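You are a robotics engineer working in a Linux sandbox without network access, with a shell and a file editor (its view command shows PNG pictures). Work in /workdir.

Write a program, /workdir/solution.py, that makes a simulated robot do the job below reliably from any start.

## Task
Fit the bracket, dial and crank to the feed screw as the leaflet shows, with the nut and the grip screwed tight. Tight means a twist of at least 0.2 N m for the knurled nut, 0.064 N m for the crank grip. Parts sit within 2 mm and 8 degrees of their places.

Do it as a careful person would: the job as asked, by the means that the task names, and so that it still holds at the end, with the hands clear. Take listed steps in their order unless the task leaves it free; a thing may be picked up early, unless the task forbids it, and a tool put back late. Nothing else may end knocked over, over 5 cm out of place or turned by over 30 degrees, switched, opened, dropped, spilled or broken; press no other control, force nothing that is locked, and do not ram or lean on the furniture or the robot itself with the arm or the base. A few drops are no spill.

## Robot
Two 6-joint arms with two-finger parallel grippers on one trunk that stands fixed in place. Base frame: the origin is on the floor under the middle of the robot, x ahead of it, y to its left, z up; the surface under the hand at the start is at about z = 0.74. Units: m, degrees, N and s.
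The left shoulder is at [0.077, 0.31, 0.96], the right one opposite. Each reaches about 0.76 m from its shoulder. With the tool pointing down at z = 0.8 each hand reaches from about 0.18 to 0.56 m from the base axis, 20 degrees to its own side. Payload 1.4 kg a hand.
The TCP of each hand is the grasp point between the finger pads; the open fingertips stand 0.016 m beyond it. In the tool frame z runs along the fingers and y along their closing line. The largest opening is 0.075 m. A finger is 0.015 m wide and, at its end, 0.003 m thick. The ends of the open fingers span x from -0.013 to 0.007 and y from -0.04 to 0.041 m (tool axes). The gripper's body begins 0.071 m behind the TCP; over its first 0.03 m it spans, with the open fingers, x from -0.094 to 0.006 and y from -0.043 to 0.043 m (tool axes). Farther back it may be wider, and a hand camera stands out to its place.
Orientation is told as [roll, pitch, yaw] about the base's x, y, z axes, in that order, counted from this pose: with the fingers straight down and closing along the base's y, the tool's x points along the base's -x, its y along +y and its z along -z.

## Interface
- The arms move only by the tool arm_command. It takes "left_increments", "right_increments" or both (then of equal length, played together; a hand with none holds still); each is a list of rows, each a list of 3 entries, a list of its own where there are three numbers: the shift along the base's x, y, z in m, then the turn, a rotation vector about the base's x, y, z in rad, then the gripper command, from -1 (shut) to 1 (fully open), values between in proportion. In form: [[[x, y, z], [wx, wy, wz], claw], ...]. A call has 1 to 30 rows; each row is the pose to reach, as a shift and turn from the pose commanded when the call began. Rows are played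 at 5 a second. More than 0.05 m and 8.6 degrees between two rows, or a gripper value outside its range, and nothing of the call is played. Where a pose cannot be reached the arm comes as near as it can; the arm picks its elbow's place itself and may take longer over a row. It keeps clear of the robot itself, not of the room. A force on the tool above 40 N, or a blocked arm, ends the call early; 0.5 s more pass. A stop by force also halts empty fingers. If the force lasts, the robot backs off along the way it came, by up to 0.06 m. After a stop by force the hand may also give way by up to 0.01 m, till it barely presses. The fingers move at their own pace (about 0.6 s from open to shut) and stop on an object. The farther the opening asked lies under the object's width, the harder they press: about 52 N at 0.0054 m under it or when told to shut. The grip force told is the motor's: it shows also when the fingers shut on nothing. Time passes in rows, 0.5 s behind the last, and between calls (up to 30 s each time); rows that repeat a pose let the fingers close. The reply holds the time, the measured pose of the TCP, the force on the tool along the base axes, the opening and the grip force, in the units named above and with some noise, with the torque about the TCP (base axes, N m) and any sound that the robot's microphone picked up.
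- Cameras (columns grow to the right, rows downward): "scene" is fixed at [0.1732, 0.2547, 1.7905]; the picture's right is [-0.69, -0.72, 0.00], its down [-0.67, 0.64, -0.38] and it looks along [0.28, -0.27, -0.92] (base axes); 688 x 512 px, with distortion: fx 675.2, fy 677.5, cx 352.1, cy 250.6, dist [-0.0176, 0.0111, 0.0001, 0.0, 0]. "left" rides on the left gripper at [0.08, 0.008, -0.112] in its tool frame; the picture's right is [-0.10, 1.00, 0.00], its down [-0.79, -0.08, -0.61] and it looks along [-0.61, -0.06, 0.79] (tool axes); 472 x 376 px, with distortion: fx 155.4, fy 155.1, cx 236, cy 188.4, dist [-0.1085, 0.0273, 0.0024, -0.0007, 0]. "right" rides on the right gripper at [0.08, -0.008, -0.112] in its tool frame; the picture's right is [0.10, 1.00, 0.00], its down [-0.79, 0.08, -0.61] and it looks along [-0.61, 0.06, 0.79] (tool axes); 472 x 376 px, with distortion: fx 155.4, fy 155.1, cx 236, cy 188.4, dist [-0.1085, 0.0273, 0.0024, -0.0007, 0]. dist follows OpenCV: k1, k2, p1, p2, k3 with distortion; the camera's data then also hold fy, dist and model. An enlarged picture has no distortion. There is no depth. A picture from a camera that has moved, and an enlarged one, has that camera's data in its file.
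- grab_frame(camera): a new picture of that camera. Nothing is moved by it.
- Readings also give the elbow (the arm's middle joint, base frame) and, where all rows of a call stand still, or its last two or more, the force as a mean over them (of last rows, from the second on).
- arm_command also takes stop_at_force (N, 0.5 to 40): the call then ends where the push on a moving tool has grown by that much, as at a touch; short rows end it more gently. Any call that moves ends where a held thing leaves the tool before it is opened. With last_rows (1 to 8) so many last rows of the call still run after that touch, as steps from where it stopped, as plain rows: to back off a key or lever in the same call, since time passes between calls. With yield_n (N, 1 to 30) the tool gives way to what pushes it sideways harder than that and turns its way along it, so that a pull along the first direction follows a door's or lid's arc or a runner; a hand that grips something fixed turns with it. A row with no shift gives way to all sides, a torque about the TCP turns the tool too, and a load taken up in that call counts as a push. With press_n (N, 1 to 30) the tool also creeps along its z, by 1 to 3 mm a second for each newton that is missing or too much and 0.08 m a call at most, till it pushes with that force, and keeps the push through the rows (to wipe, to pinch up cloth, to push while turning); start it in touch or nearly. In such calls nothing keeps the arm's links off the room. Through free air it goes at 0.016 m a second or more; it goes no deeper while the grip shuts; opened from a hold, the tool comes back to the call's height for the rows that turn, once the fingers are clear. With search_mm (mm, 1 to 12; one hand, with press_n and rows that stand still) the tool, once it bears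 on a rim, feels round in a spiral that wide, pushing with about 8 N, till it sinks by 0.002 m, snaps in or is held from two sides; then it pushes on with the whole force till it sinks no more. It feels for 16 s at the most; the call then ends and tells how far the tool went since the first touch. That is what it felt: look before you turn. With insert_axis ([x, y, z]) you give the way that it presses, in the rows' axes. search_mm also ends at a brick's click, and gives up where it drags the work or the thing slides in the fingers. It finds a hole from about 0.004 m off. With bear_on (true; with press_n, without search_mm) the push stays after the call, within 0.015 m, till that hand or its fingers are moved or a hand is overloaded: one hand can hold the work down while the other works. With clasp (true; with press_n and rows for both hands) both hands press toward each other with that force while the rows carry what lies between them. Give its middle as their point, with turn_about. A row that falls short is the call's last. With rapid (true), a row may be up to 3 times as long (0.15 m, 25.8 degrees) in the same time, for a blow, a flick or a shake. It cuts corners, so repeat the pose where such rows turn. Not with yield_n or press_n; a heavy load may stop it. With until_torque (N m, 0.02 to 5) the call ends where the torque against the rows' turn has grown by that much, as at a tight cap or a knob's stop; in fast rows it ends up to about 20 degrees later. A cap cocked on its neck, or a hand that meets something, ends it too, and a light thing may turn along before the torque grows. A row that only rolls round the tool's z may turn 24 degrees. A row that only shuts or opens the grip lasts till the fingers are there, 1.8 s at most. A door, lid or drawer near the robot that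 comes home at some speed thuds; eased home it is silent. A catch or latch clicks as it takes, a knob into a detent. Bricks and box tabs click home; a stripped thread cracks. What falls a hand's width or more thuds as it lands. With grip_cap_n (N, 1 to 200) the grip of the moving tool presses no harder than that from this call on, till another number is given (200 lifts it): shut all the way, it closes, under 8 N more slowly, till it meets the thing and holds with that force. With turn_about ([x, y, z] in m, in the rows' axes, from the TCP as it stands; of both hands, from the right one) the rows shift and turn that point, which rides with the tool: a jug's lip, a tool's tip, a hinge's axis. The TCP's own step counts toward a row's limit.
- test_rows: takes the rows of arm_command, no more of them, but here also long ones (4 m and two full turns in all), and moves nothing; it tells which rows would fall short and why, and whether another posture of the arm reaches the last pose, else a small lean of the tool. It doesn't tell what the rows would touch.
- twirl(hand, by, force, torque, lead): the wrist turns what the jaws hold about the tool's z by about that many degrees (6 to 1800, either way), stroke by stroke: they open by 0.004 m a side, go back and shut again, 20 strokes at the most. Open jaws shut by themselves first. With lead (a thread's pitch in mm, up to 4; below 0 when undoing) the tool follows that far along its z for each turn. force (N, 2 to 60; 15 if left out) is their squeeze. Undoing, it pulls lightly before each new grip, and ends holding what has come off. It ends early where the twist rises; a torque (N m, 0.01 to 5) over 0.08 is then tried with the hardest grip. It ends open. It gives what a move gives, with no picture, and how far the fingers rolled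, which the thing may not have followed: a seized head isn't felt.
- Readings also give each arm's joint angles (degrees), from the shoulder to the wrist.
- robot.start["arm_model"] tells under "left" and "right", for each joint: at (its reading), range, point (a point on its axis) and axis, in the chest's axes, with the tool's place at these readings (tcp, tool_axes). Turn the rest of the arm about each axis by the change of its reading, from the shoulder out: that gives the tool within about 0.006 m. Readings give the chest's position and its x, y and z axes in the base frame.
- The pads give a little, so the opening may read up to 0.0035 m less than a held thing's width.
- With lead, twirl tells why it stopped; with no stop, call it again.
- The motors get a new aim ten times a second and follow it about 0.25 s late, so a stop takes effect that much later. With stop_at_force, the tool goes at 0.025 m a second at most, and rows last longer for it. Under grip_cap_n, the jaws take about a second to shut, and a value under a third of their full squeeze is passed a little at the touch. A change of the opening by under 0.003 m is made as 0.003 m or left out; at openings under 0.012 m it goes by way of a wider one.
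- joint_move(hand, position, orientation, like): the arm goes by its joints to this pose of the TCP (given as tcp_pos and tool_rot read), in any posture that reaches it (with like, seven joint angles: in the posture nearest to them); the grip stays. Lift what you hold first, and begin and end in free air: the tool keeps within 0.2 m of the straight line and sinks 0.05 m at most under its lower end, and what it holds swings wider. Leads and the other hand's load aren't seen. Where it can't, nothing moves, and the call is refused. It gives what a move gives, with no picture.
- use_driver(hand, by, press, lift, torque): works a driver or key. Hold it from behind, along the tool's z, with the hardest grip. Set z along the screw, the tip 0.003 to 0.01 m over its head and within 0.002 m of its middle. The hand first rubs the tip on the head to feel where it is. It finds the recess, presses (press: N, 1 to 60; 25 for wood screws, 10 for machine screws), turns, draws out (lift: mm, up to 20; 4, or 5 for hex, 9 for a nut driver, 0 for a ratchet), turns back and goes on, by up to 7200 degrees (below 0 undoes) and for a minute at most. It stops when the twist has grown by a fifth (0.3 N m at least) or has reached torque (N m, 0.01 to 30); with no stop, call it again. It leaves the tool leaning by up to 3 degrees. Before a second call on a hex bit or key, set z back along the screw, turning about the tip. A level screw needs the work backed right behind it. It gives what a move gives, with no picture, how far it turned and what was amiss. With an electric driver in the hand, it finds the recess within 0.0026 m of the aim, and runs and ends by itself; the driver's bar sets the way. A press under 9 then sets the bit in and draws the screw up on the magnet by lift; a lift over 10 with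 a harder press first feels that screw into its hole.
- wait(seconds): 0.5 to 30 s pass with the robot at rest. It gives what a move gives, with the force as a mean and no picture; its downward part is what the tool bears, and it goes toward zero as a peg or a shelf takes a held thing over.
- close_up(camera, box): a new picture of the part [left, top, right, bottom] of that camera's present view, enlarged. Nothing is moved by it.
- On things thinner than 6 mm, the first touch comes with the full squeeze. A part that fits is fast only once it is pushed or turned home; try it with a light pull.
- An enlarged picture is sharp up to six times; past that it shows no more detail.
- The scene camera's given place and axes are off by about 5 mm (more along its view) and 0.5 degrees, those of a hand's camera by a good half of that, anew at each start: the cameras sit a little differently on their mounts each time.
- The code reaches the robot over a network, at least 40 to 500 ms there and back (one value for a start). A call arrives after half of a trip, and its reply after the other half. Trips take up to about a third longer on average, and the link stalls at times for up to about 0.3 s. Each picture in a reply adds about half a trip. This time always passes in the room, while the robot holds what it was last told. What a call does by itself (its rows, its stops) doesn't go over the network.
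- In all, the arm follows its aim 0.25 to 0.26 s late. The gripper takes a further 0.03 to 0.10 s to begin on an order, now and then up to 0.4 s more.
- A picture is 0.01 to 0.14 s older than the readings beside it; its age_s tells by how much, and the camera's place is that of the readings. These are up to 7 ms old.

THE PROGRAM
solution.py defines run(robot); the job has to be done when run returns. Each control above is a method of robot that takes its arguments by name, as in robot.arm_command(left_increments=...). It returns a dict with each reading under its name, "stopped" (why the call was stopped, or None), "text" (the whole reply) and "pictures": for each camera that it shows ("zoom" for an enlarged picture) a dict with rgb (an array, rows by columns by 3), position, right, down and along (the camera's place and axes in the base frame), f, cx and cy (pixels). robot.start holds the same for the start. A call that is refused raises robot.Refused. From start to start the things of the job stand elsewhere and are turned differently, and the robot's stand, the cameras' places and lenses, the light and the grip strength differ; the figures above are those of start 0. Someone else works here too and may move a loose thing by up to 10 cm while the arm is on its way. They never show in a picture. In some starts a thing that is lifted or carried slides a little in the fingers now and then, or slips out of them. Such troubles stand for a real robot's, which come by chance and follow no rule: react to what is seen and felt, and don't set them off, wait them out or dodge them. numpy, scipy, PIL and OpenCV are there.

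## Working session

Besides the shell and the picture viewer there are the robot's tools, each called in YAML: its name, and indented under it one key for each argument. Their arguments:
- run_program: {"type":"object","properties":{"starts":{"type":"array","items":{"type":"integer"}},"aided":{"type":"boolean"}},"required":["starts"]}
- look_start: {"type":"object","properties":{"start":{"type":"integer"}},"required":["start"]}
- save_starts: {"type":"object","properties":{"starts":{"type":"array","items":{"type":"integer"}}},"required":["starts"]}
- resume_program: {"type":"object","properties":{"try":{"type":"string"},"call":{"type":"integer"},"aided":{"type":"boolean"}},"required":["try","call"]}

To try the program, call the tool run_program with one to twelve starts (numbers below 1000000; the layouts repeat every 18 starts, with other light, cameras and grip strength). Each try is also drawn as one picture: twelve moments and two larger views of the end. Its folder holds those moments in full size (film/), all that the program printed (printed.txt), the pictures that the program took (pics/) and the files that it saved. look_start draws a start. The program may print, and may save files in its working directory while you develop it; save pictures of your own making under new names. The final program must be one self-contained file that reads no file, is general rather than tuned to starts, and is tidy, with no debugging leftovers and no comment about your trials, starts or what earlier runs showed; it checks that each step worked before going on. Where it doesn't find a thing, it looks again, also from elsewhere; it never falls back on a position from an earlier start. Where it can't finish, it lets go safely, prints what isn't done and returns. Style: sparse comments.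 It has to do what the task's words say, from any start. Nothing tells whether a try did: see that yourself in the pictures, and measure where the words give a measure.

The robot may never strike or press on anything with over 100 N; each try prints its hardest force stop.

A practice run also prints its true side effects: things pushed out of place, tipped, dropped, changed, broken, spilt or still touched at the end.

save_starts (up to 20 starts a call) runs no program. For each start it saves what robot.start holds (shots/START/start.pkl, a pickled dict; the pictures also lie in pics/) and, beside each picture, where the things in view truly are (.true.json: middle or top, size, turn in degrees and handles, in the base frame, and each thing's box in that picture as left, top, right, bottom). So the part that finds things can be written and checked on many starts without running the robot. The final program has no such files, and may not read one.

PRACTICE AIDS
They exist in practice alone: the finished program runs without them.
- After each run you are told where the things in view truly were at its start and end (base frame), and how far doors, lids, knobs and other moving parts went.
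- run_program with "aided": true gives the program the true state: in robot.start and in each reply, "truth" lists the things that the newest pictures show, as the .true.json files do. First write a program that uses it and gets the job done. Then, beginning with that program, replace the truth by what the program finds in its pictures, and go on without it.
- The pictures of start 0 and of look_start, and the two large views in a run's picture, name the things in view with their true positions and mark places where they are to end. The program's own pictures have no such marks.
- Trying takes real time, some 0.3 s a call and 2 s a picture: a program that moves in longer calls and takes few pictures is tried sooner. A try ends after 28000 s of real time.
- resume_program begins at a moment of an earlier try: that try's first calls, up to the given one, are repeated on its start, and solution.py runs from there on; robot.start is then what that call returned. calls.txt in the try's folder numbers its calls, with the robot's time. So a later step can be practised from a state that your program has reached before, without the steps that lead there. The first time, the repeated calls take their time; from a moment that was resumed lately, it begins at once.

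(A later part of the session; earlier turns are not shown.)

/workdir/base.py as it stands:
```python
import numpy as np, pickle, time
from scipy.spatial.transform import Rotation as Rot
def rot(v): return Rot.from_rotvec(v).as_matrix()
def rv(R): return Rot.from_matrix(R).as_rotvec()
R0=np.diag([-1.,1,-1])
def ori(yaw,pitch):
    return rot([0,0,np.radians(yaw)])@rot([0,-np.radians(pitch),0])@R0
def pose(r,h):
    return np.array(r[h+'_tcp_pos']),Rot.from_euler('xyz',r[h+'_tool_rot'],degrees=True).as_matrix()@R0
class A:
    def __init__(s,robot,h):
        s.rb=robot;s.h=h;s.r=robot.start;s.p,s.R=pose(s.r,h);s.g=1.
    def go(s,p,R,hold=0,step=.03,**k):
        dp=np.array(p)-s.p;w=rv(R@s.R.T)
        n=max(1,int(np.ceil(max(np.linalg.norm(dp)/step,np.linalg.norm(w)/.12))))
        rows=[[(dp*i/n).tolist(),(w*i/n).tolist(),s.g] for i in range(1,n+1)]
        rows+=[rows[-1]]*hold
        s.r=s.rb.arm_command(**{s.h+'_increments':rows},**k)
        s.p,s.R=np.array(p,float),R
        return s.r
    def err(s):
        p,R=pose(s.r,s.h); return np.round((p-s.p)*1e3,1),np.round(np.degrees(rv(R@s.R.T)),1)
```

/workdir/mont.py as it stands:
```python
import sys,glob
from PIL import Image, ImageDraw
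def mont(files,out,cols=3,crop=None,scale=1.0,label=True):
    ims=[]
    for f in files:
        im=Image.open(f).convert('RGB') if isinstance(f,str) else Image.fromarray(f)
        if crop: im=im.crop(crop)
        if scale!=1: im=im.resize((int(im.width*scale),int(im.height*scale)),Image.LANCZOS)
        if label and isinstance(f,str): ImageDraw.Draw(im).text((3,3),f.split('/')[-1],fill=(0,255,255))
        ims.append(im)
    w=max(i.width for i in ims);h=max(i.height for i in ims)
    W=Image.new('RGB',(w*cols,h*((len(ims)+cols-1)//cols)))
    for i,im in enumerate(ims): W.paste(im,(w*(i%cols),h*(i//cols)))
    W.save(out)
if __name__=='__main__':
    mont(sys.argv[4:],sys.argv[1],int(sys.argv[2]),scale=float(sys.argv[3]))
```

View /workdir/pics/a.png

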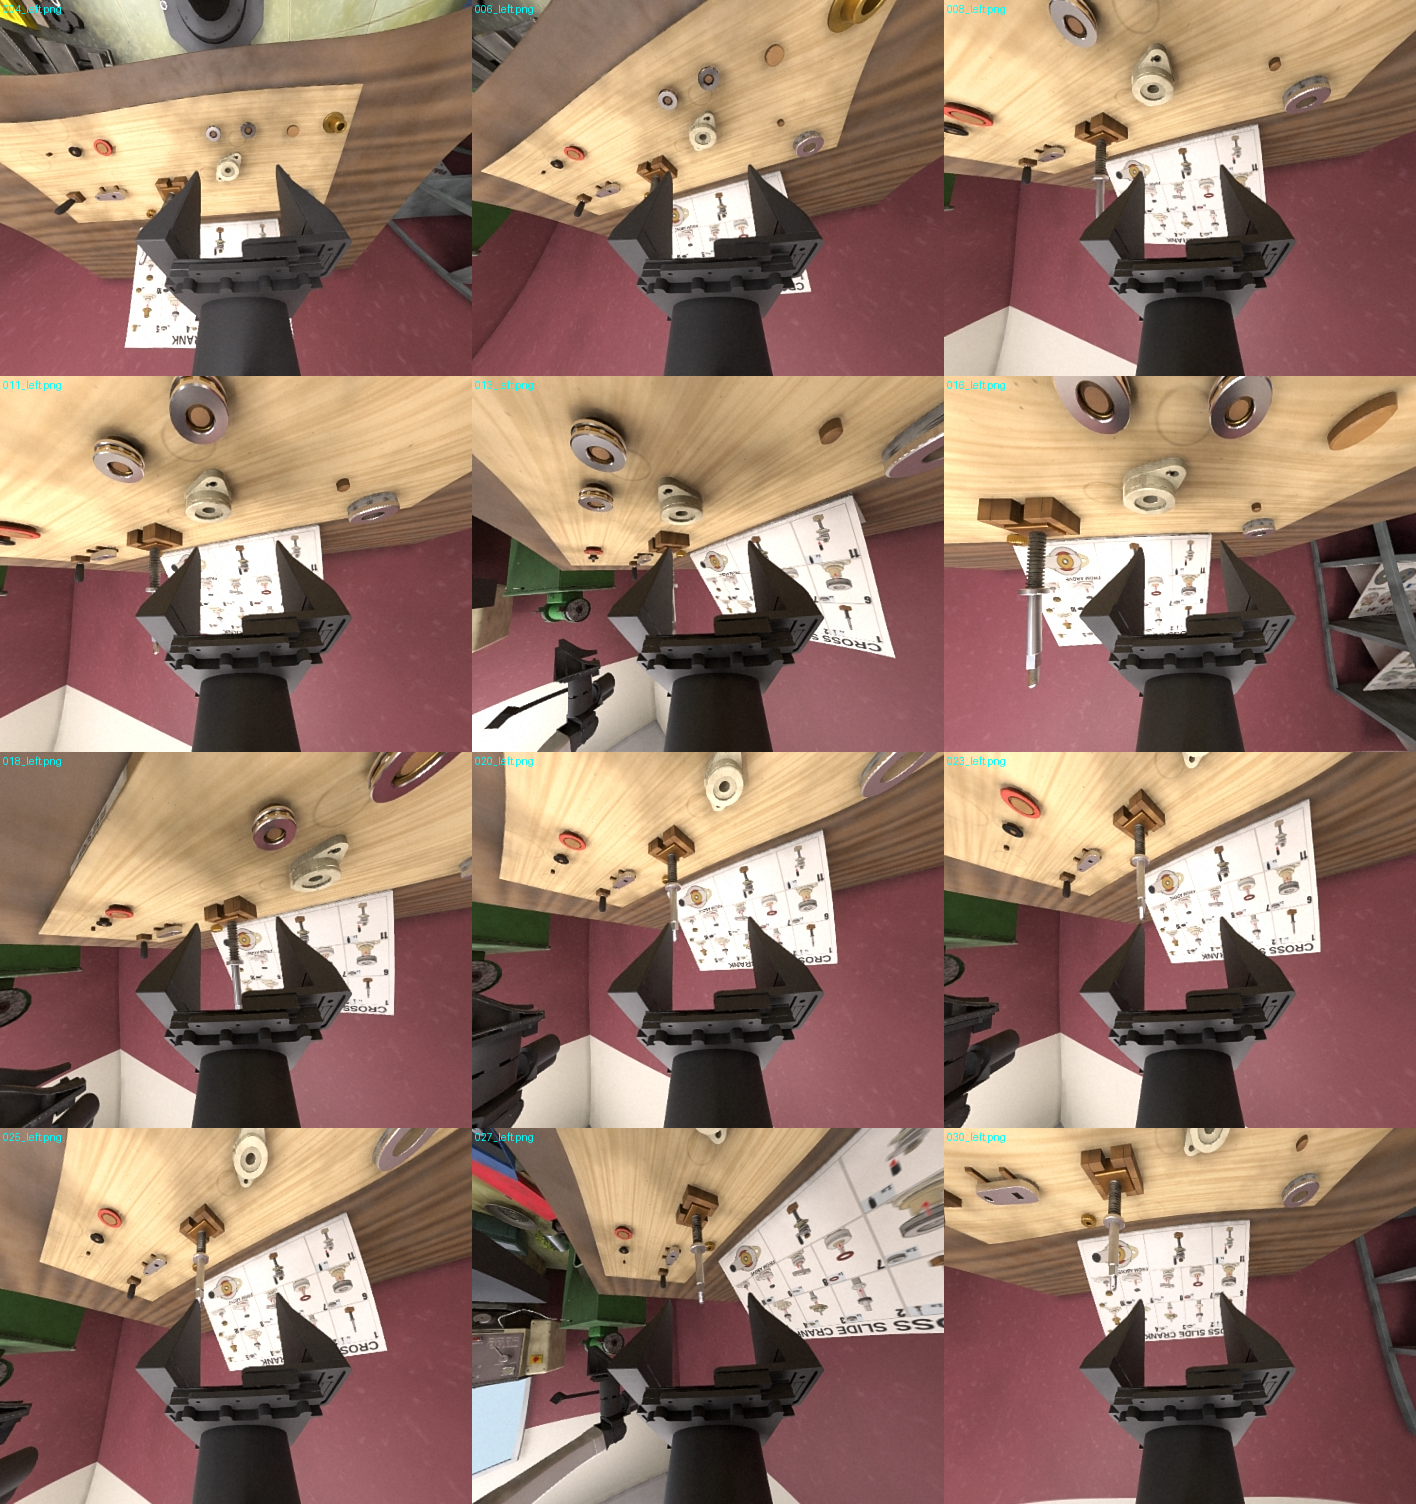

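```bash
mkdir -p /workdir/src; cd /workdir; cat > src/a_geom.py <<'E'
import cv2
import numpy as np
from scipy.spatial import ConvexHull
from scipy.spatial.transform import Rotation

MM = 1e-3
UP = np.array([0.0, 0.0, 1.0])
TOOL_DOWN = np.diag([-1.0, 1.0, -1.0])


def rot(vec):
    return Rotation.from_rotvec(vec).as_matrix()


def rotvec(R):
    return Rotation.from_matrix(R).as_rotvec()


def rot_z(deg):
    return rot(UP * np.radians(deg))


def unit(v):
    return v / np.maximum(np.linalg.norm(v, axis=-1, keepdims=True), 1e-12)


def norm(v):
    return float(np.linalg.norm(v))


def wrap(deg, period=360.0):
    return (deg + period / 2) % period - period / 2


def frame(p=(0, 0, 0), R=None):
    T = np.eye(4)
    T[:3, 3] = p
    if R is not None:
        T[:3, :3] = R
    return T


def inv(T):
    return frame(-T[:3, :3].T @ T[:3, 3], T[:3, :3].T)


def apply(T, P):
    return np.asarray(P, float) @ T[:3, :3].T + T[:3, 3]


def nudge(T, d, pivot=None):
    """T shifted by d[:3] and turned by d[3:] about pivot, all in base axes."""
    pivot = T[:3, 3] if pivot is None else pivot
    R = rot(d[3:])
    return frame(pivot + R @ (T[:3, 3] - pivot) + d[:3], R @ T[:3, :3])


def gap(A, B):
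    """The nudge that takes B to A."""
    return np.r_[A[:3, 3] - B[:3, 3], rotvec(A[:3, :3] @ B[:3, :3].T)]


def yaw_of(T):
    return np.degrees(np.arctan2(T[1, 0] - T[0, 1], T[0, 0] + T[1, 1]))


def tilt_of(T):
    return np.degrees(np.arccos(np.clip(T[2, 2], -1, 1)))


def hand_axes(yaw, pitch):
    """Fingers leaning `pitch` degrees from straight down toward the heading `yaw`."""
    return rot_z(yaw) @ rot([0, -np.radians(pitch), 0]) @ TOOL_DOWN


class Shape:
    """A solid as sampled edges, round outlines and convex blocks. Given in mm, kept in m."""

    def __init__(self, step=1.5):
        self.step = step
        self.edges = np.zeros((0, 4, 3))    # point, tangent and the normals of both faces
        self.sharp = np.zeros(0, bool)
        self.cones = np.zeros((0, 6))       # axis x and y, radius, height, normal's r and z
        self.blocks = []

    def _add(self, P, T, N1, N2, sharp):
        rows = np.stack(np.broadcast_arrays(P * MM, T, N1, N2), 1)
        self.edges = np.concatenate([self.edges, rows])
        self.sharp = np.r_[self.sharp, np.full(len(rows), sharp)]

    def line(self, a, b, n1, n2, sharp=True):
        a, b = np.array(a, float), np.array(b, float)
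        n = max(1, round(norm(b - a) / self.step))
        s = (np.arange(n)[:, None] + 0.5) / n
        self._add(a + s * (b - a), unit(b - a), np.array(n1, float), np.array(n2, float), sharp)
        return self

    def block(self, points):
        points = np.asarray(points, float) * MM
        planes = np.unique(ConvexHull(points).equations.round(7), axis=0)
        mid = (points.max(0) + points.min(0)) / 2
        self.blocks.append((planes, mid, np.linalg.norm(points - mid, axis=1).max()))
        return self

    def lathe(self, profile, at=(0, 0), hidden=(), solid=True):
        """profile: (r, z) going out along the bottom, up the outside and in along the top."""
        prof = np.array(profile, float)
        d = unit(np.diff(prof, axis=0))
        normals = np.c_[d[:, 1], -d[:, 0]]
        for i in range(1, len(prof) - 1):
            r, z = prof[i]
            if i in hidden:
                continue
            n = max(12, round(2 * np.pi * r / self.step))
            a = (np.arange(n) + 0.5) * 2 * np.pi / n
            out = np.c_[np.cos(a), np.sin(a), 0 * a]
            n1, n2 = (out * m[0] + UP * m[1] for m in normals[i - 1:i + 1])
            self._add(out * r + [*at, z], np.cross(UP, out), n1, n2, normals[i - 1] @ normals[i] < 0.9)
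        ring = np.arange(16) * np.pi / 8
        for a, b, m in zip(prof[:-1], prof[1:], normals):
            if m[0] > 0.5:
                n = max(1, round(norm(b - a) / self.step))
                rz = a + (np.arange(n)[:, None] + 0.5) / n * (b - a)
                rows = np.c_[np.tile(at, (n, 1)) * MM, rz * MM, np.tile(m, (n, 1))]
                self.cones = np.concatenate([self.cones, rows])
                if solid and b[1] - a[1] > 1.2:
                    self.block([(at[0] + r * np.cos(t), at[1] + r * np.sin(t), z) for r, z in (a, b) for t in ring])
        return self

    def prism(self, outline, z0, z1, hole=False, foot=True):
        """outline: counter-clockwise. A hole gives its upper rim alone."""
        pts = np.array(outline, float)
        d = unit(np.roll(pts, -1, 0) - pts)
        side = np.c_[d[:, 1], -d[:, 0], np.zeros(len(d))] * (-1 if hole else 1)
        for i, (a, b) in enumerate(zip(pts, np.roll(pts, -1, 0))):
            self.line([*a, z1], [*b, z1], side[i], UP)
            if not hole:
                self.line([*a, z0], [*a, z1], side[i - 1], side[i], side[i - 1] @ side[i] < 0.5)
                if foot:
                    self.line([*a, z0], [*b, z0], side[i], -UP)
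        return self if hole else self.block([(*p, z) for p in pts for z in (z0, z1)])

    def box(self, x0, x1, y0, y1, z0, z1, **kw):
        return self.prism([(x0, y0), (x1, y0), (x1, y1), (x0, y1)], z0, z1, **kw)

    def contour(self, eye):
        """Points and tangents of the edges that face the eye, and which of them are outline."""
        P, T, N1, N2 = self.edges.transpose(1, 0, 2)
        f1, f2 = (((eye - P) * N).sum(1) > 0 for N in (N1, N2))
        keep = (f1 != f2) | (f1 & self.sharp)
        P, T, rim = [P[keep]], [T[keep]], [(f1 != f2)[keep]]
        x, y, r, z, nr, nz = self.cones.T
        c = (nr * r + nz * (z - eye[2])) / (nr * np.hypot(eye[0] - x, eye[1] - y) + 1e-9)
        ok = np.abs(c) < 1
        for s in (1, -1):
            a = np.arctan2(eye[1] - y, eye[0] - x) + s * np.arccos(np.clip(c, -1, 1))
            P.append(np.c_[x + r * np.cos(a), y + r * np.sin(a), z][ok])
            T.append(np.c_[-nz * np.cos(a), -nz * np.sin(a), nr][ok])
            rim.append(np.ones(ok.sum(), bool))
        return np.concatenate(P), np.concatenate(T), np.concatenate(rim)

    def hides(self, eye, P, slack=0.25 * MM):
        """Which points lie behind this solid, seen from the eye."""
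        out = np.zeros(len(P), bool)
        ray = P - eye
        way = unit(ray)
        for planes, mid, radius in self.blocks:
            near = np.flatnonzero(~out & (np.linalg.norm(np.cross(way, mid - eye), axis=1) < radius))
            if not len(near):
                continue
            start = planes[:, :3] @ eye + planes[:, 3] + slack
            rate = ray[near] @ planes[:, :3].T
            t = -start / np.where(np.abs(rate) < 1e-12, 1e-12, rate)
            enter = np.where(rate < 0, t, 0).max(1)
            leave = np.where(rate >= 0, t, 1).min(1)
            out[near] = enter < np.minimum(leave, 1)
        return out


class View:
    """A picture with the pose T (right, down, along) of its camera."""

    def __init__(self, pic):
        self.rgb = np.asarray(pic["rgb"])
        self.img = cv2.GaussianBlur(self.rgb.astype(np.float32), (0, 0), 0.8)
        u, _, vt = np.linalg.svd(np.c_[pic["right"], pic["down"], pic["along"]])
        self.read = frame(pic["position"], u @ vt)
        self.T = self.read.copy()
        self.f = np.array([pic["f"], pic.get("fy", pic["f"])])
        self.c = np.array([pic["cx"], pic["cy"]])
        self.dist = np.array(pic.get("dist", np.zeros(5)), float)
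        self.size = np.array(self.rgb.shape[1::-1])
        self.covers = []

    @property
    def eye(self):
        return self.T[:3, 3]

    def project(self, P):
        C = (np.asarray(P, float) - self.eye) @ self.T[:3, :3]
        depth = np.maximum(C[..., 2], 1e-3)
        x, y = C[..., 0] / depth, C[..., 1] / depth
        k1, k2, p1, p2, k3 = self.dist
        r2 = x * x + y * y
        g = 1 + r2 * (k1 + r2 * (k2 + r2 * k3))
        xy = np.stack([x * g + 2 * p1 * x * y + p2 * (r2 + 2 * x * x),
                       y * g + p1 * (r2 + 2 * y * y) + 2 * p2 * x * y], -1)
        return np.clip(xy * self.f + self.c, -1e5, 1e5)

    def inside(self, uv, margin=3):
        return ((uv > margin) & (uv < self.size - 1 - margin)).all(-1)

    def sample(self, uv):
        uv = np.asarray(uv, np.float32) - 0.5
        flat = uv.reshape(-1, 2)
        pad = -len(flat) % 512
        grid = np.r_[flat, np.zeros((pad, 2), np.float32)].reshape(-1, 512, 2)
        got = cv2.remap(self.img, grid, None, cv2.INTER_LINEAR, borderMode=cv2.BORDER_REPLICATE)
        return got.reshape(-1, 3)[:len(flat)].reshape(*uv.shape[:-1], 3)

    def clear(self, P, bodies=()):
        """Which points are in the picture and hidden neither by the bodies nor by the hands."""
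        ok = self.inside(self.project(P))
        for shape, T in [*bodies, *self.covers]:
            back = inv(T)
            idx = np.flatnonzero(ok)
            ok[idx] = ~shape.hides(apply(back, self.eye), apply(back, P[idx]))
        return ok

    def contour(self, shape, T, bodies=()):
        P, tangent, rim = shape.contour(apply(inv(T), self.eye))
        P, tangent = apply(T, P), tangent @ T[:3, :3].T
        ok = self.clear(P, [(shape, T), *(b for b in bodies if b[0] is not shape or b[1] is not T)])
        return P[ok], tangent[ok], rim[ok]

    def normals(self, P, tangent):
        uv = self.project(P)
        t = unit(self.project(P + tangent * 1e-4) - uv)
        return uv, np.c_[-t[:, 1], t[:, 0]]

    def slopes(self, uv, n, reach, along=1.0):
        """Edge strength at whole steps from -reach to reach along the normals."""
        steps = np.arange(-reach - 1, reach + 2)[None, :, None]
        t = np.c_[n[:, 1], -n[:, 0]][:, None] * along
        line = uv[:, None] + steps * n[:, None]
        prof = (self.sample(line - t) + self.sample(line) + self.sample(line + t)) / 3
        level = np.sqrt((prof[:, 2:] + prof[:, :-2]).mean(2) / 256 + 0.1)
        return np.linalg.norm(prof[:, 2:] - prof[:, :-2], axis=2) / (2 * level)

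    def offsets(self, uv, n, sigma, along=1.0):
        """Distance along each normal to the likeliest edge, and how far to trust it."""
        reach = int(np.ceil(2.5 * sigma)) + 1
        g = self.slopes(uv, n, reach, along)
        steps = np.arange(-reach + 1, reach)
        a, b, c = g[:, :-2], g[:, 1:-1], g[:, 2:]
        place = steps + 0.5 * (a - c) / np.minimum(a - 2 * b + c, -1e-6)
        worth = np.where((b >= a) & (b > c), b * b / (b * b + 64) * np.exp(-0.5 * (place / sigma) ** 2), 0)
        best = worth.argmax(1)
        rows = np.arange(len(uv))
        top = worth[rows, best]
        strength = b[rows, best]
        trust = np.where(top > 0, strength ** 2 / (strength ** 2 + 64), 0) * top / (worth.sum(1) + 1e-9)
        return np.where(top > 0, place[rows, best], 0), trust

    def jacobian(self, P, n, pivot):
        """Pixels along n for each unit of a nudge of the points about pivot."""
        uv = self.project(P)
        G = np.stack([((self.project(P + e) - uv) * n).sum(1) / 1e-5 for e in np.eye(3) * 1e-5], 1)
        return np.c_[G, np.cross(P - pivot, G)]
E
cat > dev.py <<'E'
import sys,json,pickle,glob,os
sys.path.insert(0,'/workdir/src')
from a_geom import *
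from PIL import Image
from mont import mont
np.set_printoptions(precision=2,suppress=True,linewidth=160)
def load(png):
    d=json.load(open(png[:-4]+'.json')); d['rgb']=np.array(Image.open(png).convert('RGB')); return View(d)
def draw(v,bodies,scale=2,crop=None,col=(0,255,0),im=None,occl=None):
    if im is None: im=cv2.resize(v.rgb,None,fx=scale,fy=scale,interpolation=cv2.INTER_CUBIC)
    for s,T in bodies:
        P,t,rim=v.contour(s,T,bodies if occl is None else occl)
        for (x,y),r in zip(v.project(P)*scale-.5,rim):
            cv2.circle(im,(int(round(x*16)),int(round(y*16))),10,col if r else (0,200,255),-1,cv2.LINE_AA,4)
    if crop: im=im[int(crop[1]*scale):int(crop[3]*scale),int(crop[0]*scale):int(crop[2]*scale)]
    return im
E
python3 - <<'E'
from dev import *
# back-project hand-picked points in the start-0 screw close-up
v=load('runs/001_start0/pics/008_zoom.png')
def bp(u,w,z):
    d=v.T[:3,:3]@np.r_[(np.array([u,w])-v.c)/v.f,1]; return v.eye+d*(z-v.eye[2])/d[2]
print(v.project([.48,-.085,.936]))
o=bp(354,131,.936)
for n,(u,w,z) in dict(nA=(225,355,.777),nB=(330,454,.777),nC=(457,334,.777),nD=(279,309,.777),nE=(294,324,.777),nF=(381,406,.777),nG=(364,390,.777),nH=(405,384,.777),nI=(388,368,.777),nJ=(243,338,.777),nK=(348,436,.777),bA=(268,349,.781),bB=(333,409,.781),bC=(416,333,.781)).items():
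    print(n,(bp(u,w,z)-o)*1e3)
E
```

```text
[366.49 162.67]
nA [  26.45   32.13 -159.  ]
nB [ -26.68   31.88 -159.  ]
nC [ -24.84  -33.15 -159.  ]
nD [  26.17    5.74 -159.  ]
nE [  18.21    5.99 -159.  ]
nF [ -26.      6.07 -159.  ]
nG [ -17.44    6.06 -159.  ]
nH [ -25.83   -6.03 -159.  ]
nI [ -17.25   -6.07 -159.  ]
nJ [  26.83   22.92 -159.  ]
nK [ -26.15   22.53 -159.  ]
bA [  16.24   20.77 -155.  ]
bB [ -16.29   20.37 -155.  ]
bC [ -15.64  -21.44 -155.  ]
```

```bash
cd /workdir; python3 - <<'E'
import re
s=open('src/a_geom.py').read()
s=s.replace('''        reach = int(np.ceil(2.5 * sigma)) + 1
''','''        reach = int(np.ceil(2.5 * sigma.max())) + 1
''').replace("(place / sigma) ** 2","(place / sigma[:, None]) ** 2")
s+='''

def fit(views, bodies, pivot, spread, others=(), rounds=8, search=None, floor=1.0):
    """The rigid move that lays the bodies' edges on those of the pictures.

    spread: how far it may be off (shift in m, turn in rad, or a covariance); search: how far to look.
    Returns the move, its covariance and the share of the contour that found an edge."""
    def cov(s):
        return np.array(s) if np.ndim(s) == 2 else np.diag(np.square(s) + 1e-14)
    stiff, wide = np.linalg.inv(cov(spread)), cov(spread if search is None else search)
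    d, H, support = np.zeros(6), stiff, 0.0
    for k in range(rounds):
        move = nudge(np.eye(4), d, pivot)
        placed = [(shape, move @ T) for shape, T in bodies]
        if k % 3 == 0:
            seen = [[np.concatenate(a) for a in zip(*(v.contour(*b, [*placed, *others]) for b in placed))]
                    for v in views]
            since = inv(move)
        shrink = max(0.0, 1 - k / max(rounds - 3, 1)) ** 2
        rows = []
        for v, (P, tangent, _) in zip(views, seen):
            if len(P) < 3:
                continue
            P, tangent = apply(move @ since, P), tangent @ (move @ since)[:3, :3].T
            uv, n = v.normals(P, tangent)
            J = v.jacobian(P, n, pivot + d[:3])
            sigma = np.minimum(np.sqrt(((J @ wide) * J).sum(1)) * shrink + floor, 25)
            rows.append((J, *v.offsets(uv, n, sigma), sigma))
        if not rows:
            break
        J, off, trust, sigma = (np.concatenate(a) for a in zip(*rows))
        step = np.zeros(6)
        for scale in (1.0, 0.7, 0.5, 0.5):
            w = trust / (1 + ((off - J @ step) / (sigma * scale)) ** 2) ** 2 / sigma ** 2
            H = (J.T * w) @ J + stiff
            step = np.linalg.solve(H, (J.T * w) @ off - stiff @ d)
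        support = float(np.mean((np.abs(off - J @ step) < floor) & (trust > 0.15)))
        d = np.r_[d[:3] + step[:3], rotvec(rot(step[3:]) @ rot(d[3:]))]
    return nudge(np.eye(4), d, pivot), np.linalg.inv(H), support
'''
open('src/a_geom.py','w').write(s)
E
cat > t1.py <<'E'
from dev import *
import time
def board():
    s=Shape(6).box(-175,105,-360,360,-15,0,foot=False)
    s.step=2
    for sy in(1,-1):
        s.box(-26,26,*sorted((sy*23,sy*32)),0,22)
        for sx in(1,-1): s.box(*sorted((sx*17,sx*26)),*sorted((sy*6,sy*23)),0,22)
    return s
B=board()
screw=Shape(2).box(-16,16,-22,22,0,26).lathe([(0,26),(8,26),(8,86),(13,86),(13,92),(6,92),(6,150),(4,150),(4,181),(0,181)])
def handmask():
    s=Shape()
    for sy in(1,-1):
        s.block([(8,sy*35,18),(-14,sy*35,18),(8,sy*44,18),(-14,sy*44,18),(10,sy*34,-62),(-90,sy*34,-62),(10,sy*72,-62),(-90,sy*72,-62)])
    s.block([(x,y,z) for x in(14,-100) for y in(-62,62) for z in(-55,-105)])
    s.block([(x,y,z) for x in(-10,-80) for y in(-32,32) for z in(-100,-250)])
    return s
H=handmask()
if __name__=='__main__':
  log=pickle.load(open('runs/006_start0/log.pkl','rb'))
  O=frame([.48,-.085,.755])
  ims=[];out=[]
  for e in log:
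    v=View(e['pic']);h=e['h'];r=e['r']
    tool=frame(r[h+'_tcp_pos'],Rotation.from_euler('xyz',r[h+'_tool_rot'],degrees=True).as_matrix()@TOOL_DOWN)
    mount=inv(tool)@v.T
    t0=time.time()
    for sp in(1,.3):
        v.covers=[(H,v.T@inv(mount))]
        M,C,sup=fit([v],[(B,O),(screw,O)],tool[:3,3],[.01]*3+[.08]*3,search=np.r_[[.005]*3,[.05]*3]*sp,rounds=9,floor=.7)
        v.T=inv(M)@v.T
    true=v.T@inv(mount);v.covers=[(H,true)]
    g=gap(true,tool)
    print(h,np.array(r[h+'_joint angles'])[[0,1,3,4,5,6]],g[:3]*1e3,np.degrees(g[3:]),'tool',tool[:3,:3].T@g[:3]*1e3,np.degrees(tool[:3,:3].T@g[3:]),round(sup,2),round(time.time()-t0,2))
    ims.append(draw(v,[(B,O),(screw,O)],1))
  print(mount)
  mont(ims[:12],'pics/a.png',3);mont(ims[13:25],'pics/b.png',3)
E
python3 t1.py
```

```text
left [34.3 33.  75.2 71.3 89.7 34. ] [ 0.7  -1.92  0.82] [ 0.86 -0.77  0.55] tool [-0.72 -1.93 -0.8 ] [-0.86 -0.77 -0.54] 0.83 0.06
left [35.1 24.7 92.9 44.  94.4 14.7] [-1.29 -0.66  0.93] [ 0.78 -0.34  0.83] tool [ 0.63 -1.07 -1.19] [-1.08 -0.07 -0.51] 0.76 0.06
left [ 33.6  18.6 116.    2.4  98.9  10.3] [-3.76 -0.95  0.1 ] [ 0.45 -0.27  0.42] tool [ 2.26 -2.19 -2.27] [-0.66 -0.1   0.06] 0.71 0.06
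left [ 33.6  26.2 121.2 -11.2  99.   10.1] [-2.19  0.35  1.01] [ 0.27 -0.82 -0.08] tool [ 0.84 -0.43 -2.24] [-0.32 -0.68  0.43] 0.62 0.05
left [ 26.8  26.7 120.2 -10.5  74.5 -16.1] [-4.8   3.4   0.54] [ 0.45 -0.61  0.96] tool [ 3.59 -1.39 -4.48] [-1.22 -0.05 -0.13] 0.7 0.05
left [ 39.4  30.7 111.3   4.  121.9  39. ] [-0.05  0.99  1.39] [ 0.52 -1.03  0.68] tool [-1.08  0.97 -0.9 ] [-0.71 -1.11 -0.23] 0.6 0.07
left [ 47.7  30.1 114.4  -7.5 102.9  13.1] [-1.36  2.77  0.34] [ 0.7  -0.39  1.03] tool [ 1.58  1.75 -2.01] [-1.29  0.01 -0.18] 0.62 0.08
left [ 40.4  13.2 106.2  16.1  97.8   7.7] [-2.29 -1.    0.22] [0.72 0.1  0.77] tool [ 0.91 -1.99 -1.22] [-0.96  0.44 -0.14] 0.7 0.1
left [39.8 19.3 92.9 22.7 97.4  7.3] [-3.27 -1.68  0.97] [ 0.66 -0.15  0.83] tool [ 0.71 -3.07 -2.12] [-1.05  0.19 -0.12] 0.7 0.08
left [38.8 32.3 67.4 49.9 94.8  7.5] [-2.17 -1.94  1.17] [ 0.88 -0.32  0.72] tool [ 0.18 -2.76 -1.48] [-1.16  0.16 -0.15] 0.75 0.1
left [ 33.7  21.8  89.5  27.7  72.3 -19. ] [-4.13 -0.16 -1.07] [ 0.93 -0.06  0.85] tool [ 2.16 -3.63 -0.59] [-0.97  0.77 -0.25] 0.73 0.07
left [ 45.3  26.   81.7  36.5 119.7  35. ] [-0.81 -0.75  0.22] [ 0.52 -0.57  0.85] tool [ 0.41 -0.76 -0.73] [-0.97 -0.57 -0.22] 0.73 0.08
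left [34.3 32.9 75.4 70.9 90.4 34.6] [ 0.73 -1.49  1.04] [ 1.   -0.94  0.59] tool [-0.73 -1.5  -1.03] [-1.   -0.95 -0.57] 0.76 0.06
right [10.8 18.  97.4 64.8 89.6 10.2] [-1.15  0.48 -0.95] [-0.17  2.26 -2.15] tool [1.14 0.49 0.96] [0.14 2.25 2.16] 0.82 0.06
right [ 10.5  10.3 111.9  38.8  87.2  -8.7] [-2.11 -0.69 -5.11] [ 0.14  2.51 -1.97] tool [3.77 0.07 4.1 ] [-0.27  2.32  2.17] 0.75 0.06
right [  6.6   6.5 131.1  -1.   81.1  -9.4] [-0.57 -0.58 -8.99] [ 1.02  2.85 -1.48] tool [ 6.78 -0.34  5.95] [-0.35  2.34  2.39] 0.61 0.07
right [  6.6  16.1 136.5 -16.3  81.   -9.4] [-3.41 -3.53 -6.81] [ 0.89  2.72 -1.96] tool [ 7.91 -2.18  1.78] [0.12 2.26 2.62] 0.58 0.06
right [ -0.2  20.7 127.1  -0.8  57.7 -40. ] [-3.91 -2.94 -6.87] [ 1.32  2.12 -1.84] tool [8.23 1.1  1.49] [-0.46  0.39  3.04] 0.72 0.06
right [ 14.7  17.  135.4 -15.6 106.5  17.4] [-13.81  -5.83  -0.41] [-0.89  0.69 -4.09] tool [ 9.15 -7.93 -8.84] [3.61 0.51 2.16] 0.46 0.07
right [ 24.9  13.5 141.2 -19.1  86.9  -3.5] [-2.47 -3.77  0.62] [-1.73  1.39 -2.23] tool [ 2.43 -2.07 -3.24] [2.14 2.07 1.01] 0.37 0.08
right [ 14.2  -4.2 124.7  15.4  79.5 -10.9] [ 0.01 -0.75 -9.01] [ 0.39  3.03 -1.51] tool [ 6.63 -0.64  6.12] [-0.23  2.46  2.35] 0.71 0.1
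right [ 16.2   2.  113.7  19.6  79.9 -10.3] [ 0.77 -2.87 -6.36] [ 0.1   3.36 -1.8 ] tool [ 5.11 -2.84  3.89] [0.03 2.85 2.54] 0.75 0.1
right [ 17.7  12.9  94.6  42.5  83.6 -10.4] [ 0.11 -2.47 -5.65] [-0.07  2.98 -1.95] tool [ 3.85 -2.22  4.27] [-0.23  2.6   2.42] 0.72 0.09
right [  9.9   9.4 103.2  35.3  57.9 -39.9] [-0.73 -0.2  -6.56] [ 0.04  3.29 -1.56] tool [4.96 0.51 4.34] [-0.96  1.63  3.11] 0.69 0.08
right [ 23.9   3.1 112.2  21.7 106.   16.9] [ 1.7  -2.84 -9.77] [ 0.33  2.37 -1.53] tool [ 5.78 -2.92  8.03] [0.84 2.36 1.34] 0.72 0.09
right [10.8 18.1 97.  64.5 90.4 11.2] [-0.3   0.53 -1.26] [-0.32  2.16 -2.11] tool [0.32 0.54 1.26] [0.35 2.17 2.09] 0.81 0.07
[[ 0.1  -0.79 -0.61  0.08]
 [ 1.    0.08  0.06 -0.01]
 [-0.   -0.61  0.79 -0.11]
 [ 0.    0.    0.    1.  ]]
```

View /workdir/pics/a.png

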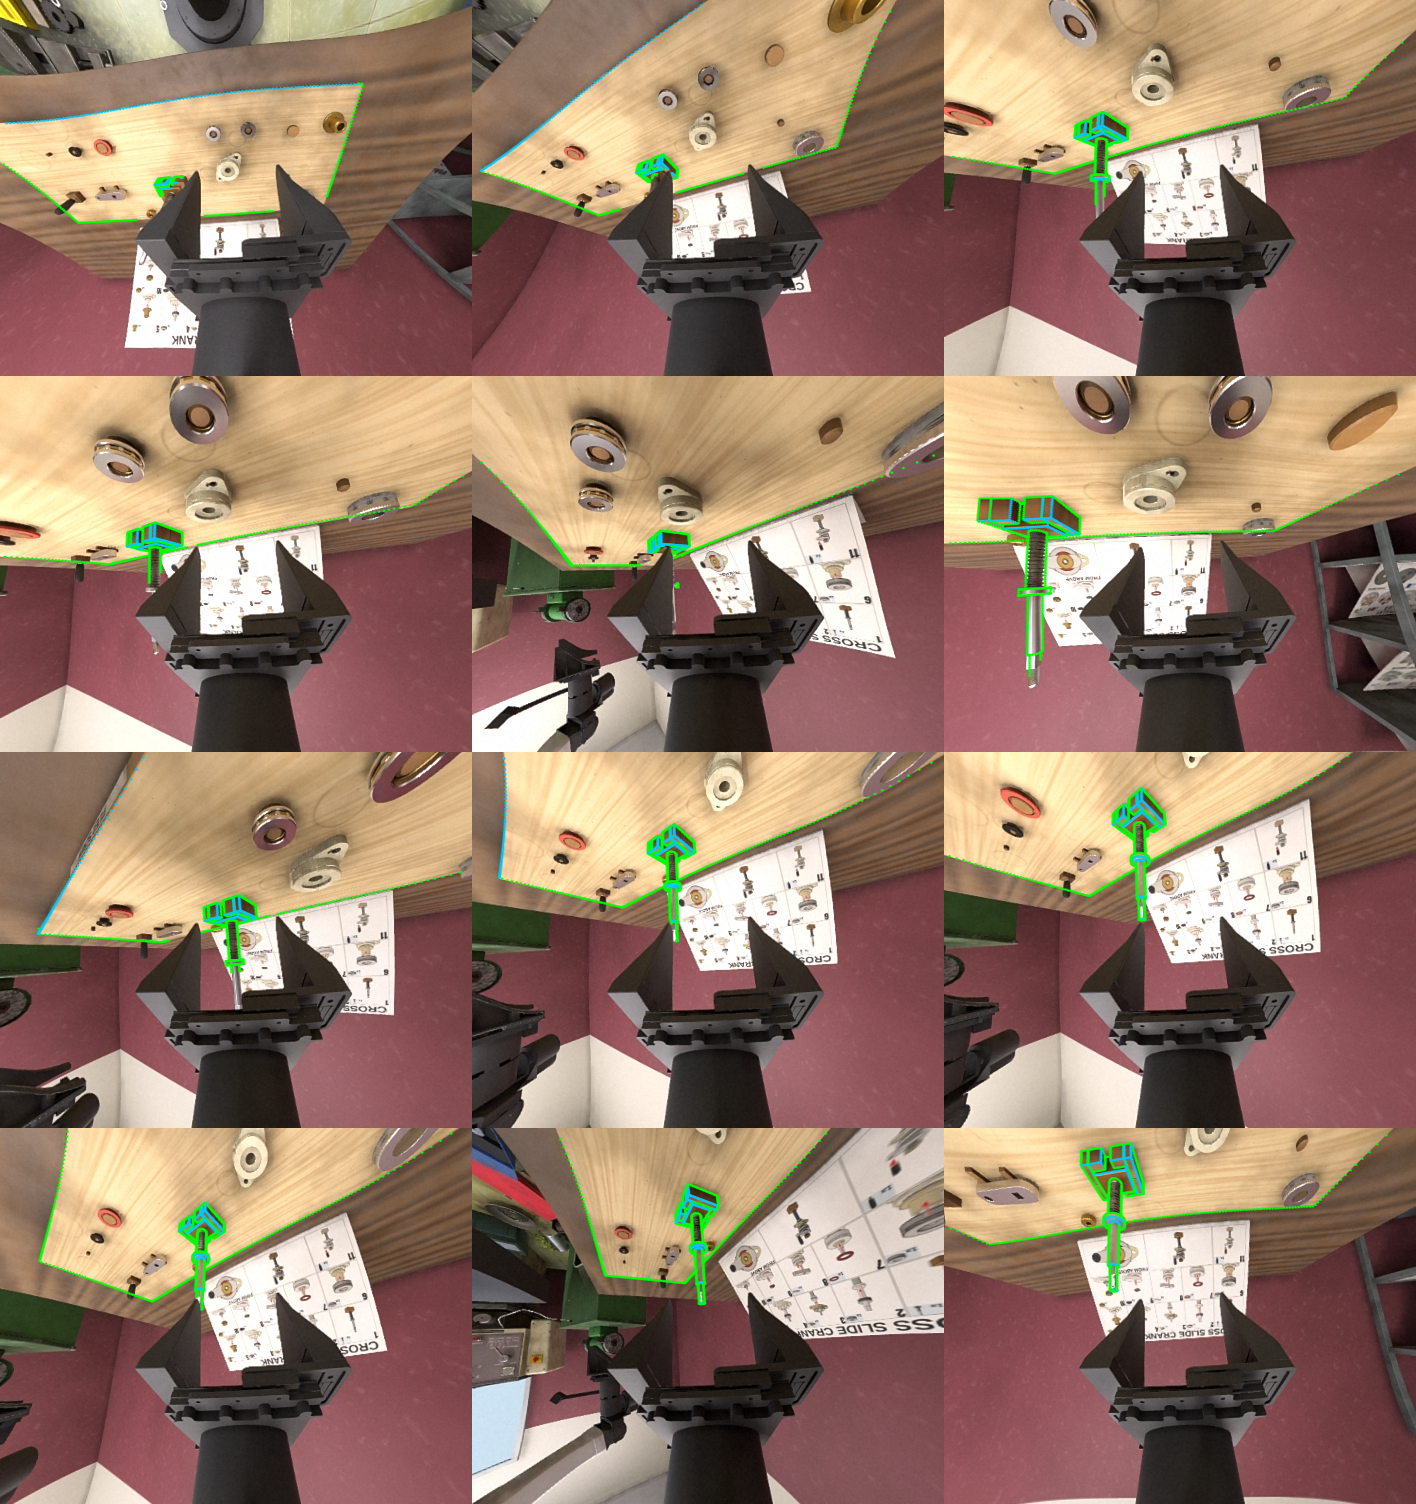

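```bash
cd /workdir; cat > e2.py <<'E'
def run(robot):
    log=[]
    L=A(robot,'left');Rr=A(robot,'right')
    def proj(c,p):
        d=np.array(p)-c['position']; z=d@c['along']
        x,y=(d@c['right'])/z,(d@c['down'])/z; g=1-.1085*(x*x+y*y)+.0273*(x*x+y*y)**2
        return c['cx']+c['f']*x*g, c['cy']+c['f']*y*g
    def snap(a,tag,pts=(),k=4):
        r=robot.grab_frame(camera=a.h);c=r['pictures'][a.h]
        zs=[]
        for p in pts:
            u,v=proj(c,p);w,h=236/k,188/k
            try: zs.append(robot.close_up(camera=a.h,box=[int(u-w),int(v-h),int(u+w),int(v+h)])['pictures']['zoom'])
            except robot.Refused as e: print(e)
        log.append(dict(tag=tag,h=a.h,r=a.r,other=(L.r,Rr.r),pic=c,zooms=zs))
    def tips(a):
        p,R=pose(a.r,a.h); return [p+R@[0,s*.036,.0] for s in(-1,1)]
    Rr.go([.28,-.45,1.0],ori(0,0),hold=1)
    L.go([.40,.15,.90],ori(0,0),hold=2); snap(L,'fingers',tips(L),4)
    # side views of the left fingers by the right camera
    L.go([.40,.06,.90],ori(0,0),hold=2)
    Rr.go([.36,-.2,.95],ori(60,45)); Rr.go([.40,-.07,.94],ori(85,45),hold=2); snap(Rr,'lf_side',[np.array(L.r['left_tcp_pos'])+[0,-.037,.01]],3)
    L.go([.40,.06,.90],ori(-70,0),hold=2); snap(Rr,'lf_front',[np.array(L.r['left_tcp_pos'])+[0,0,.01]],2.5)
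    L.go([.30,.3,1.0],ori(0,0))
    Rr.go([.36,-.2,1.0],ori(30,45))
    S=np.array([.48,-.085,0])
    for yaw in (0,40):
        d=np.array([np.cos(np.radians(yaw)),np.sin(np.radians(yaw)),0])
        Rr.go(S-d*.03+[0,0,.985],ori(yaw,45),hold=2); snap(Rr,'screw',[S+[0,0,z] for z in(.915,.86,.78)],4)
    Rr.go([.4,-.25,.95],ori(0,30))
    for nm,p in [('crank',[.48,-.249,.768]),('grip',[.48,-.355,.788]),('black',[.365,-.26,.764]),('fibre',[.365,-.195,.764]),('nut',[.556,-.176,.763])]:
        for th,dz in((10,.075),(42,.05 if nm!='grip' else .07)):
            Rr.go(np.array(p)+[0,0,dz],ori(0,th),hold=2); snap(Rr,nm,[p],3.5)
    Rr.go([.28,-.45,1.0],ori(0,0),hold=1)
    for nm,p in [('race',[.365,.085,.766]),('bracket',[.44,.041,.765]),('dial',[.541,.21,.764]),('hub',[.365,.239,.768])]:
        for th,dz in((10,.075),(42,.055)):
            L.go(np.array(p)+[0,0,dz],ori(-10,th),hold=2); snap(L,nm,[p],3.5)
    pickle.dump(log,open('log.pkl','wb'))
E
cat base.py e2.py > solution.py
```

```text
(no output)
```

run_program:
  starts: [0]

```text
start 0: the program ran to its end; ended at 81 s after 81 calls; force stops 0; side effects: none; picture: runs/007_start0/film.png
truly, at the start (base frame, m): thrust race middle [0.365, 0.025, 0.766], turned -90.0 degrees; thrust race middle [0.365, 0.085, 0.766], turned -90.0 degrees; screw bracket middle [0.44, 0.041, 0.765], turned 139.0 degrees; dial hub middle [0.365, 0.239, 0.768], turned -8.0 degrees; graduated dial middle [0.541, 0.21, 0.764], turned -85.0 degrees; fibre washer middle [0.365, -0.195, 0.764], turned -90.0 degrees; crank arm middle [0.48, -0.249, 0.768], turned -90.0 degrees; black washer middle [0.365, -0.26, 0.764], turned -90.0 degrees; knurled nut middle [0.556, -0.176, 0.763], turned -171.0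 degrees; crank grip middle [0.48, -0.355, 0.788], turned -90.0 degrees; feed screw middle [0.48, -0.085, 0.845], turned -90.0 degrees; feed screw board middle [0.445, -0.085, 0.758], turned -90.0 degrees
truly, at the end (base frame, m): thrust race middle [0.365, 0.025, 0.766], turned -90.0 degrees; thrust race middle [0.365, 0.085, 0.766], turned -90.0 degrees; screw bracket middle [0.44, 0.041, 0.765], turned 139.0 degrees; dial hub middle [0.365, 0.239, 0.768], turned -8.0 degrees; graduated dial middle [0.541, 0.21, 0.764], turned -85.0 degrees; fibre washer middle [0.365, -0.195, 0.764], turned -90.0 degrees; crank arm middle [0.48, -0.249, 0.768], turned -90.0 degrees; black washer middle [0.365, -0.26, 0.764], turned -90.0 degrees; knurled nut middle [0.556, -0.176, 0.763], turned -171.0 degrees; crank grip middle [0.48, -0.355, 0.788], turned -90.0 degrees; feed screw board middle [0.445, -0.085, 0.758], turned -90.0 degrees; feed screw middle [0.48, -0.085, 0.845], turned -90.0 degrees
-8 is not a number from 0 to 376
-9 is not a number from 0 to 376
```

```bash
cd /workdir; d=$(ls -d runs/* | tail -1); echo $d; python3 mont.py pics/a.png 3 1 $(ls $d/pics/*zoom.png | sed -n 1,10p);  python3 mont.py pics/b.png 4 0.8 $(ls $d/pics/*zoom.png | sed -n 11,40p)
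```

```text
runs/007_start0
```

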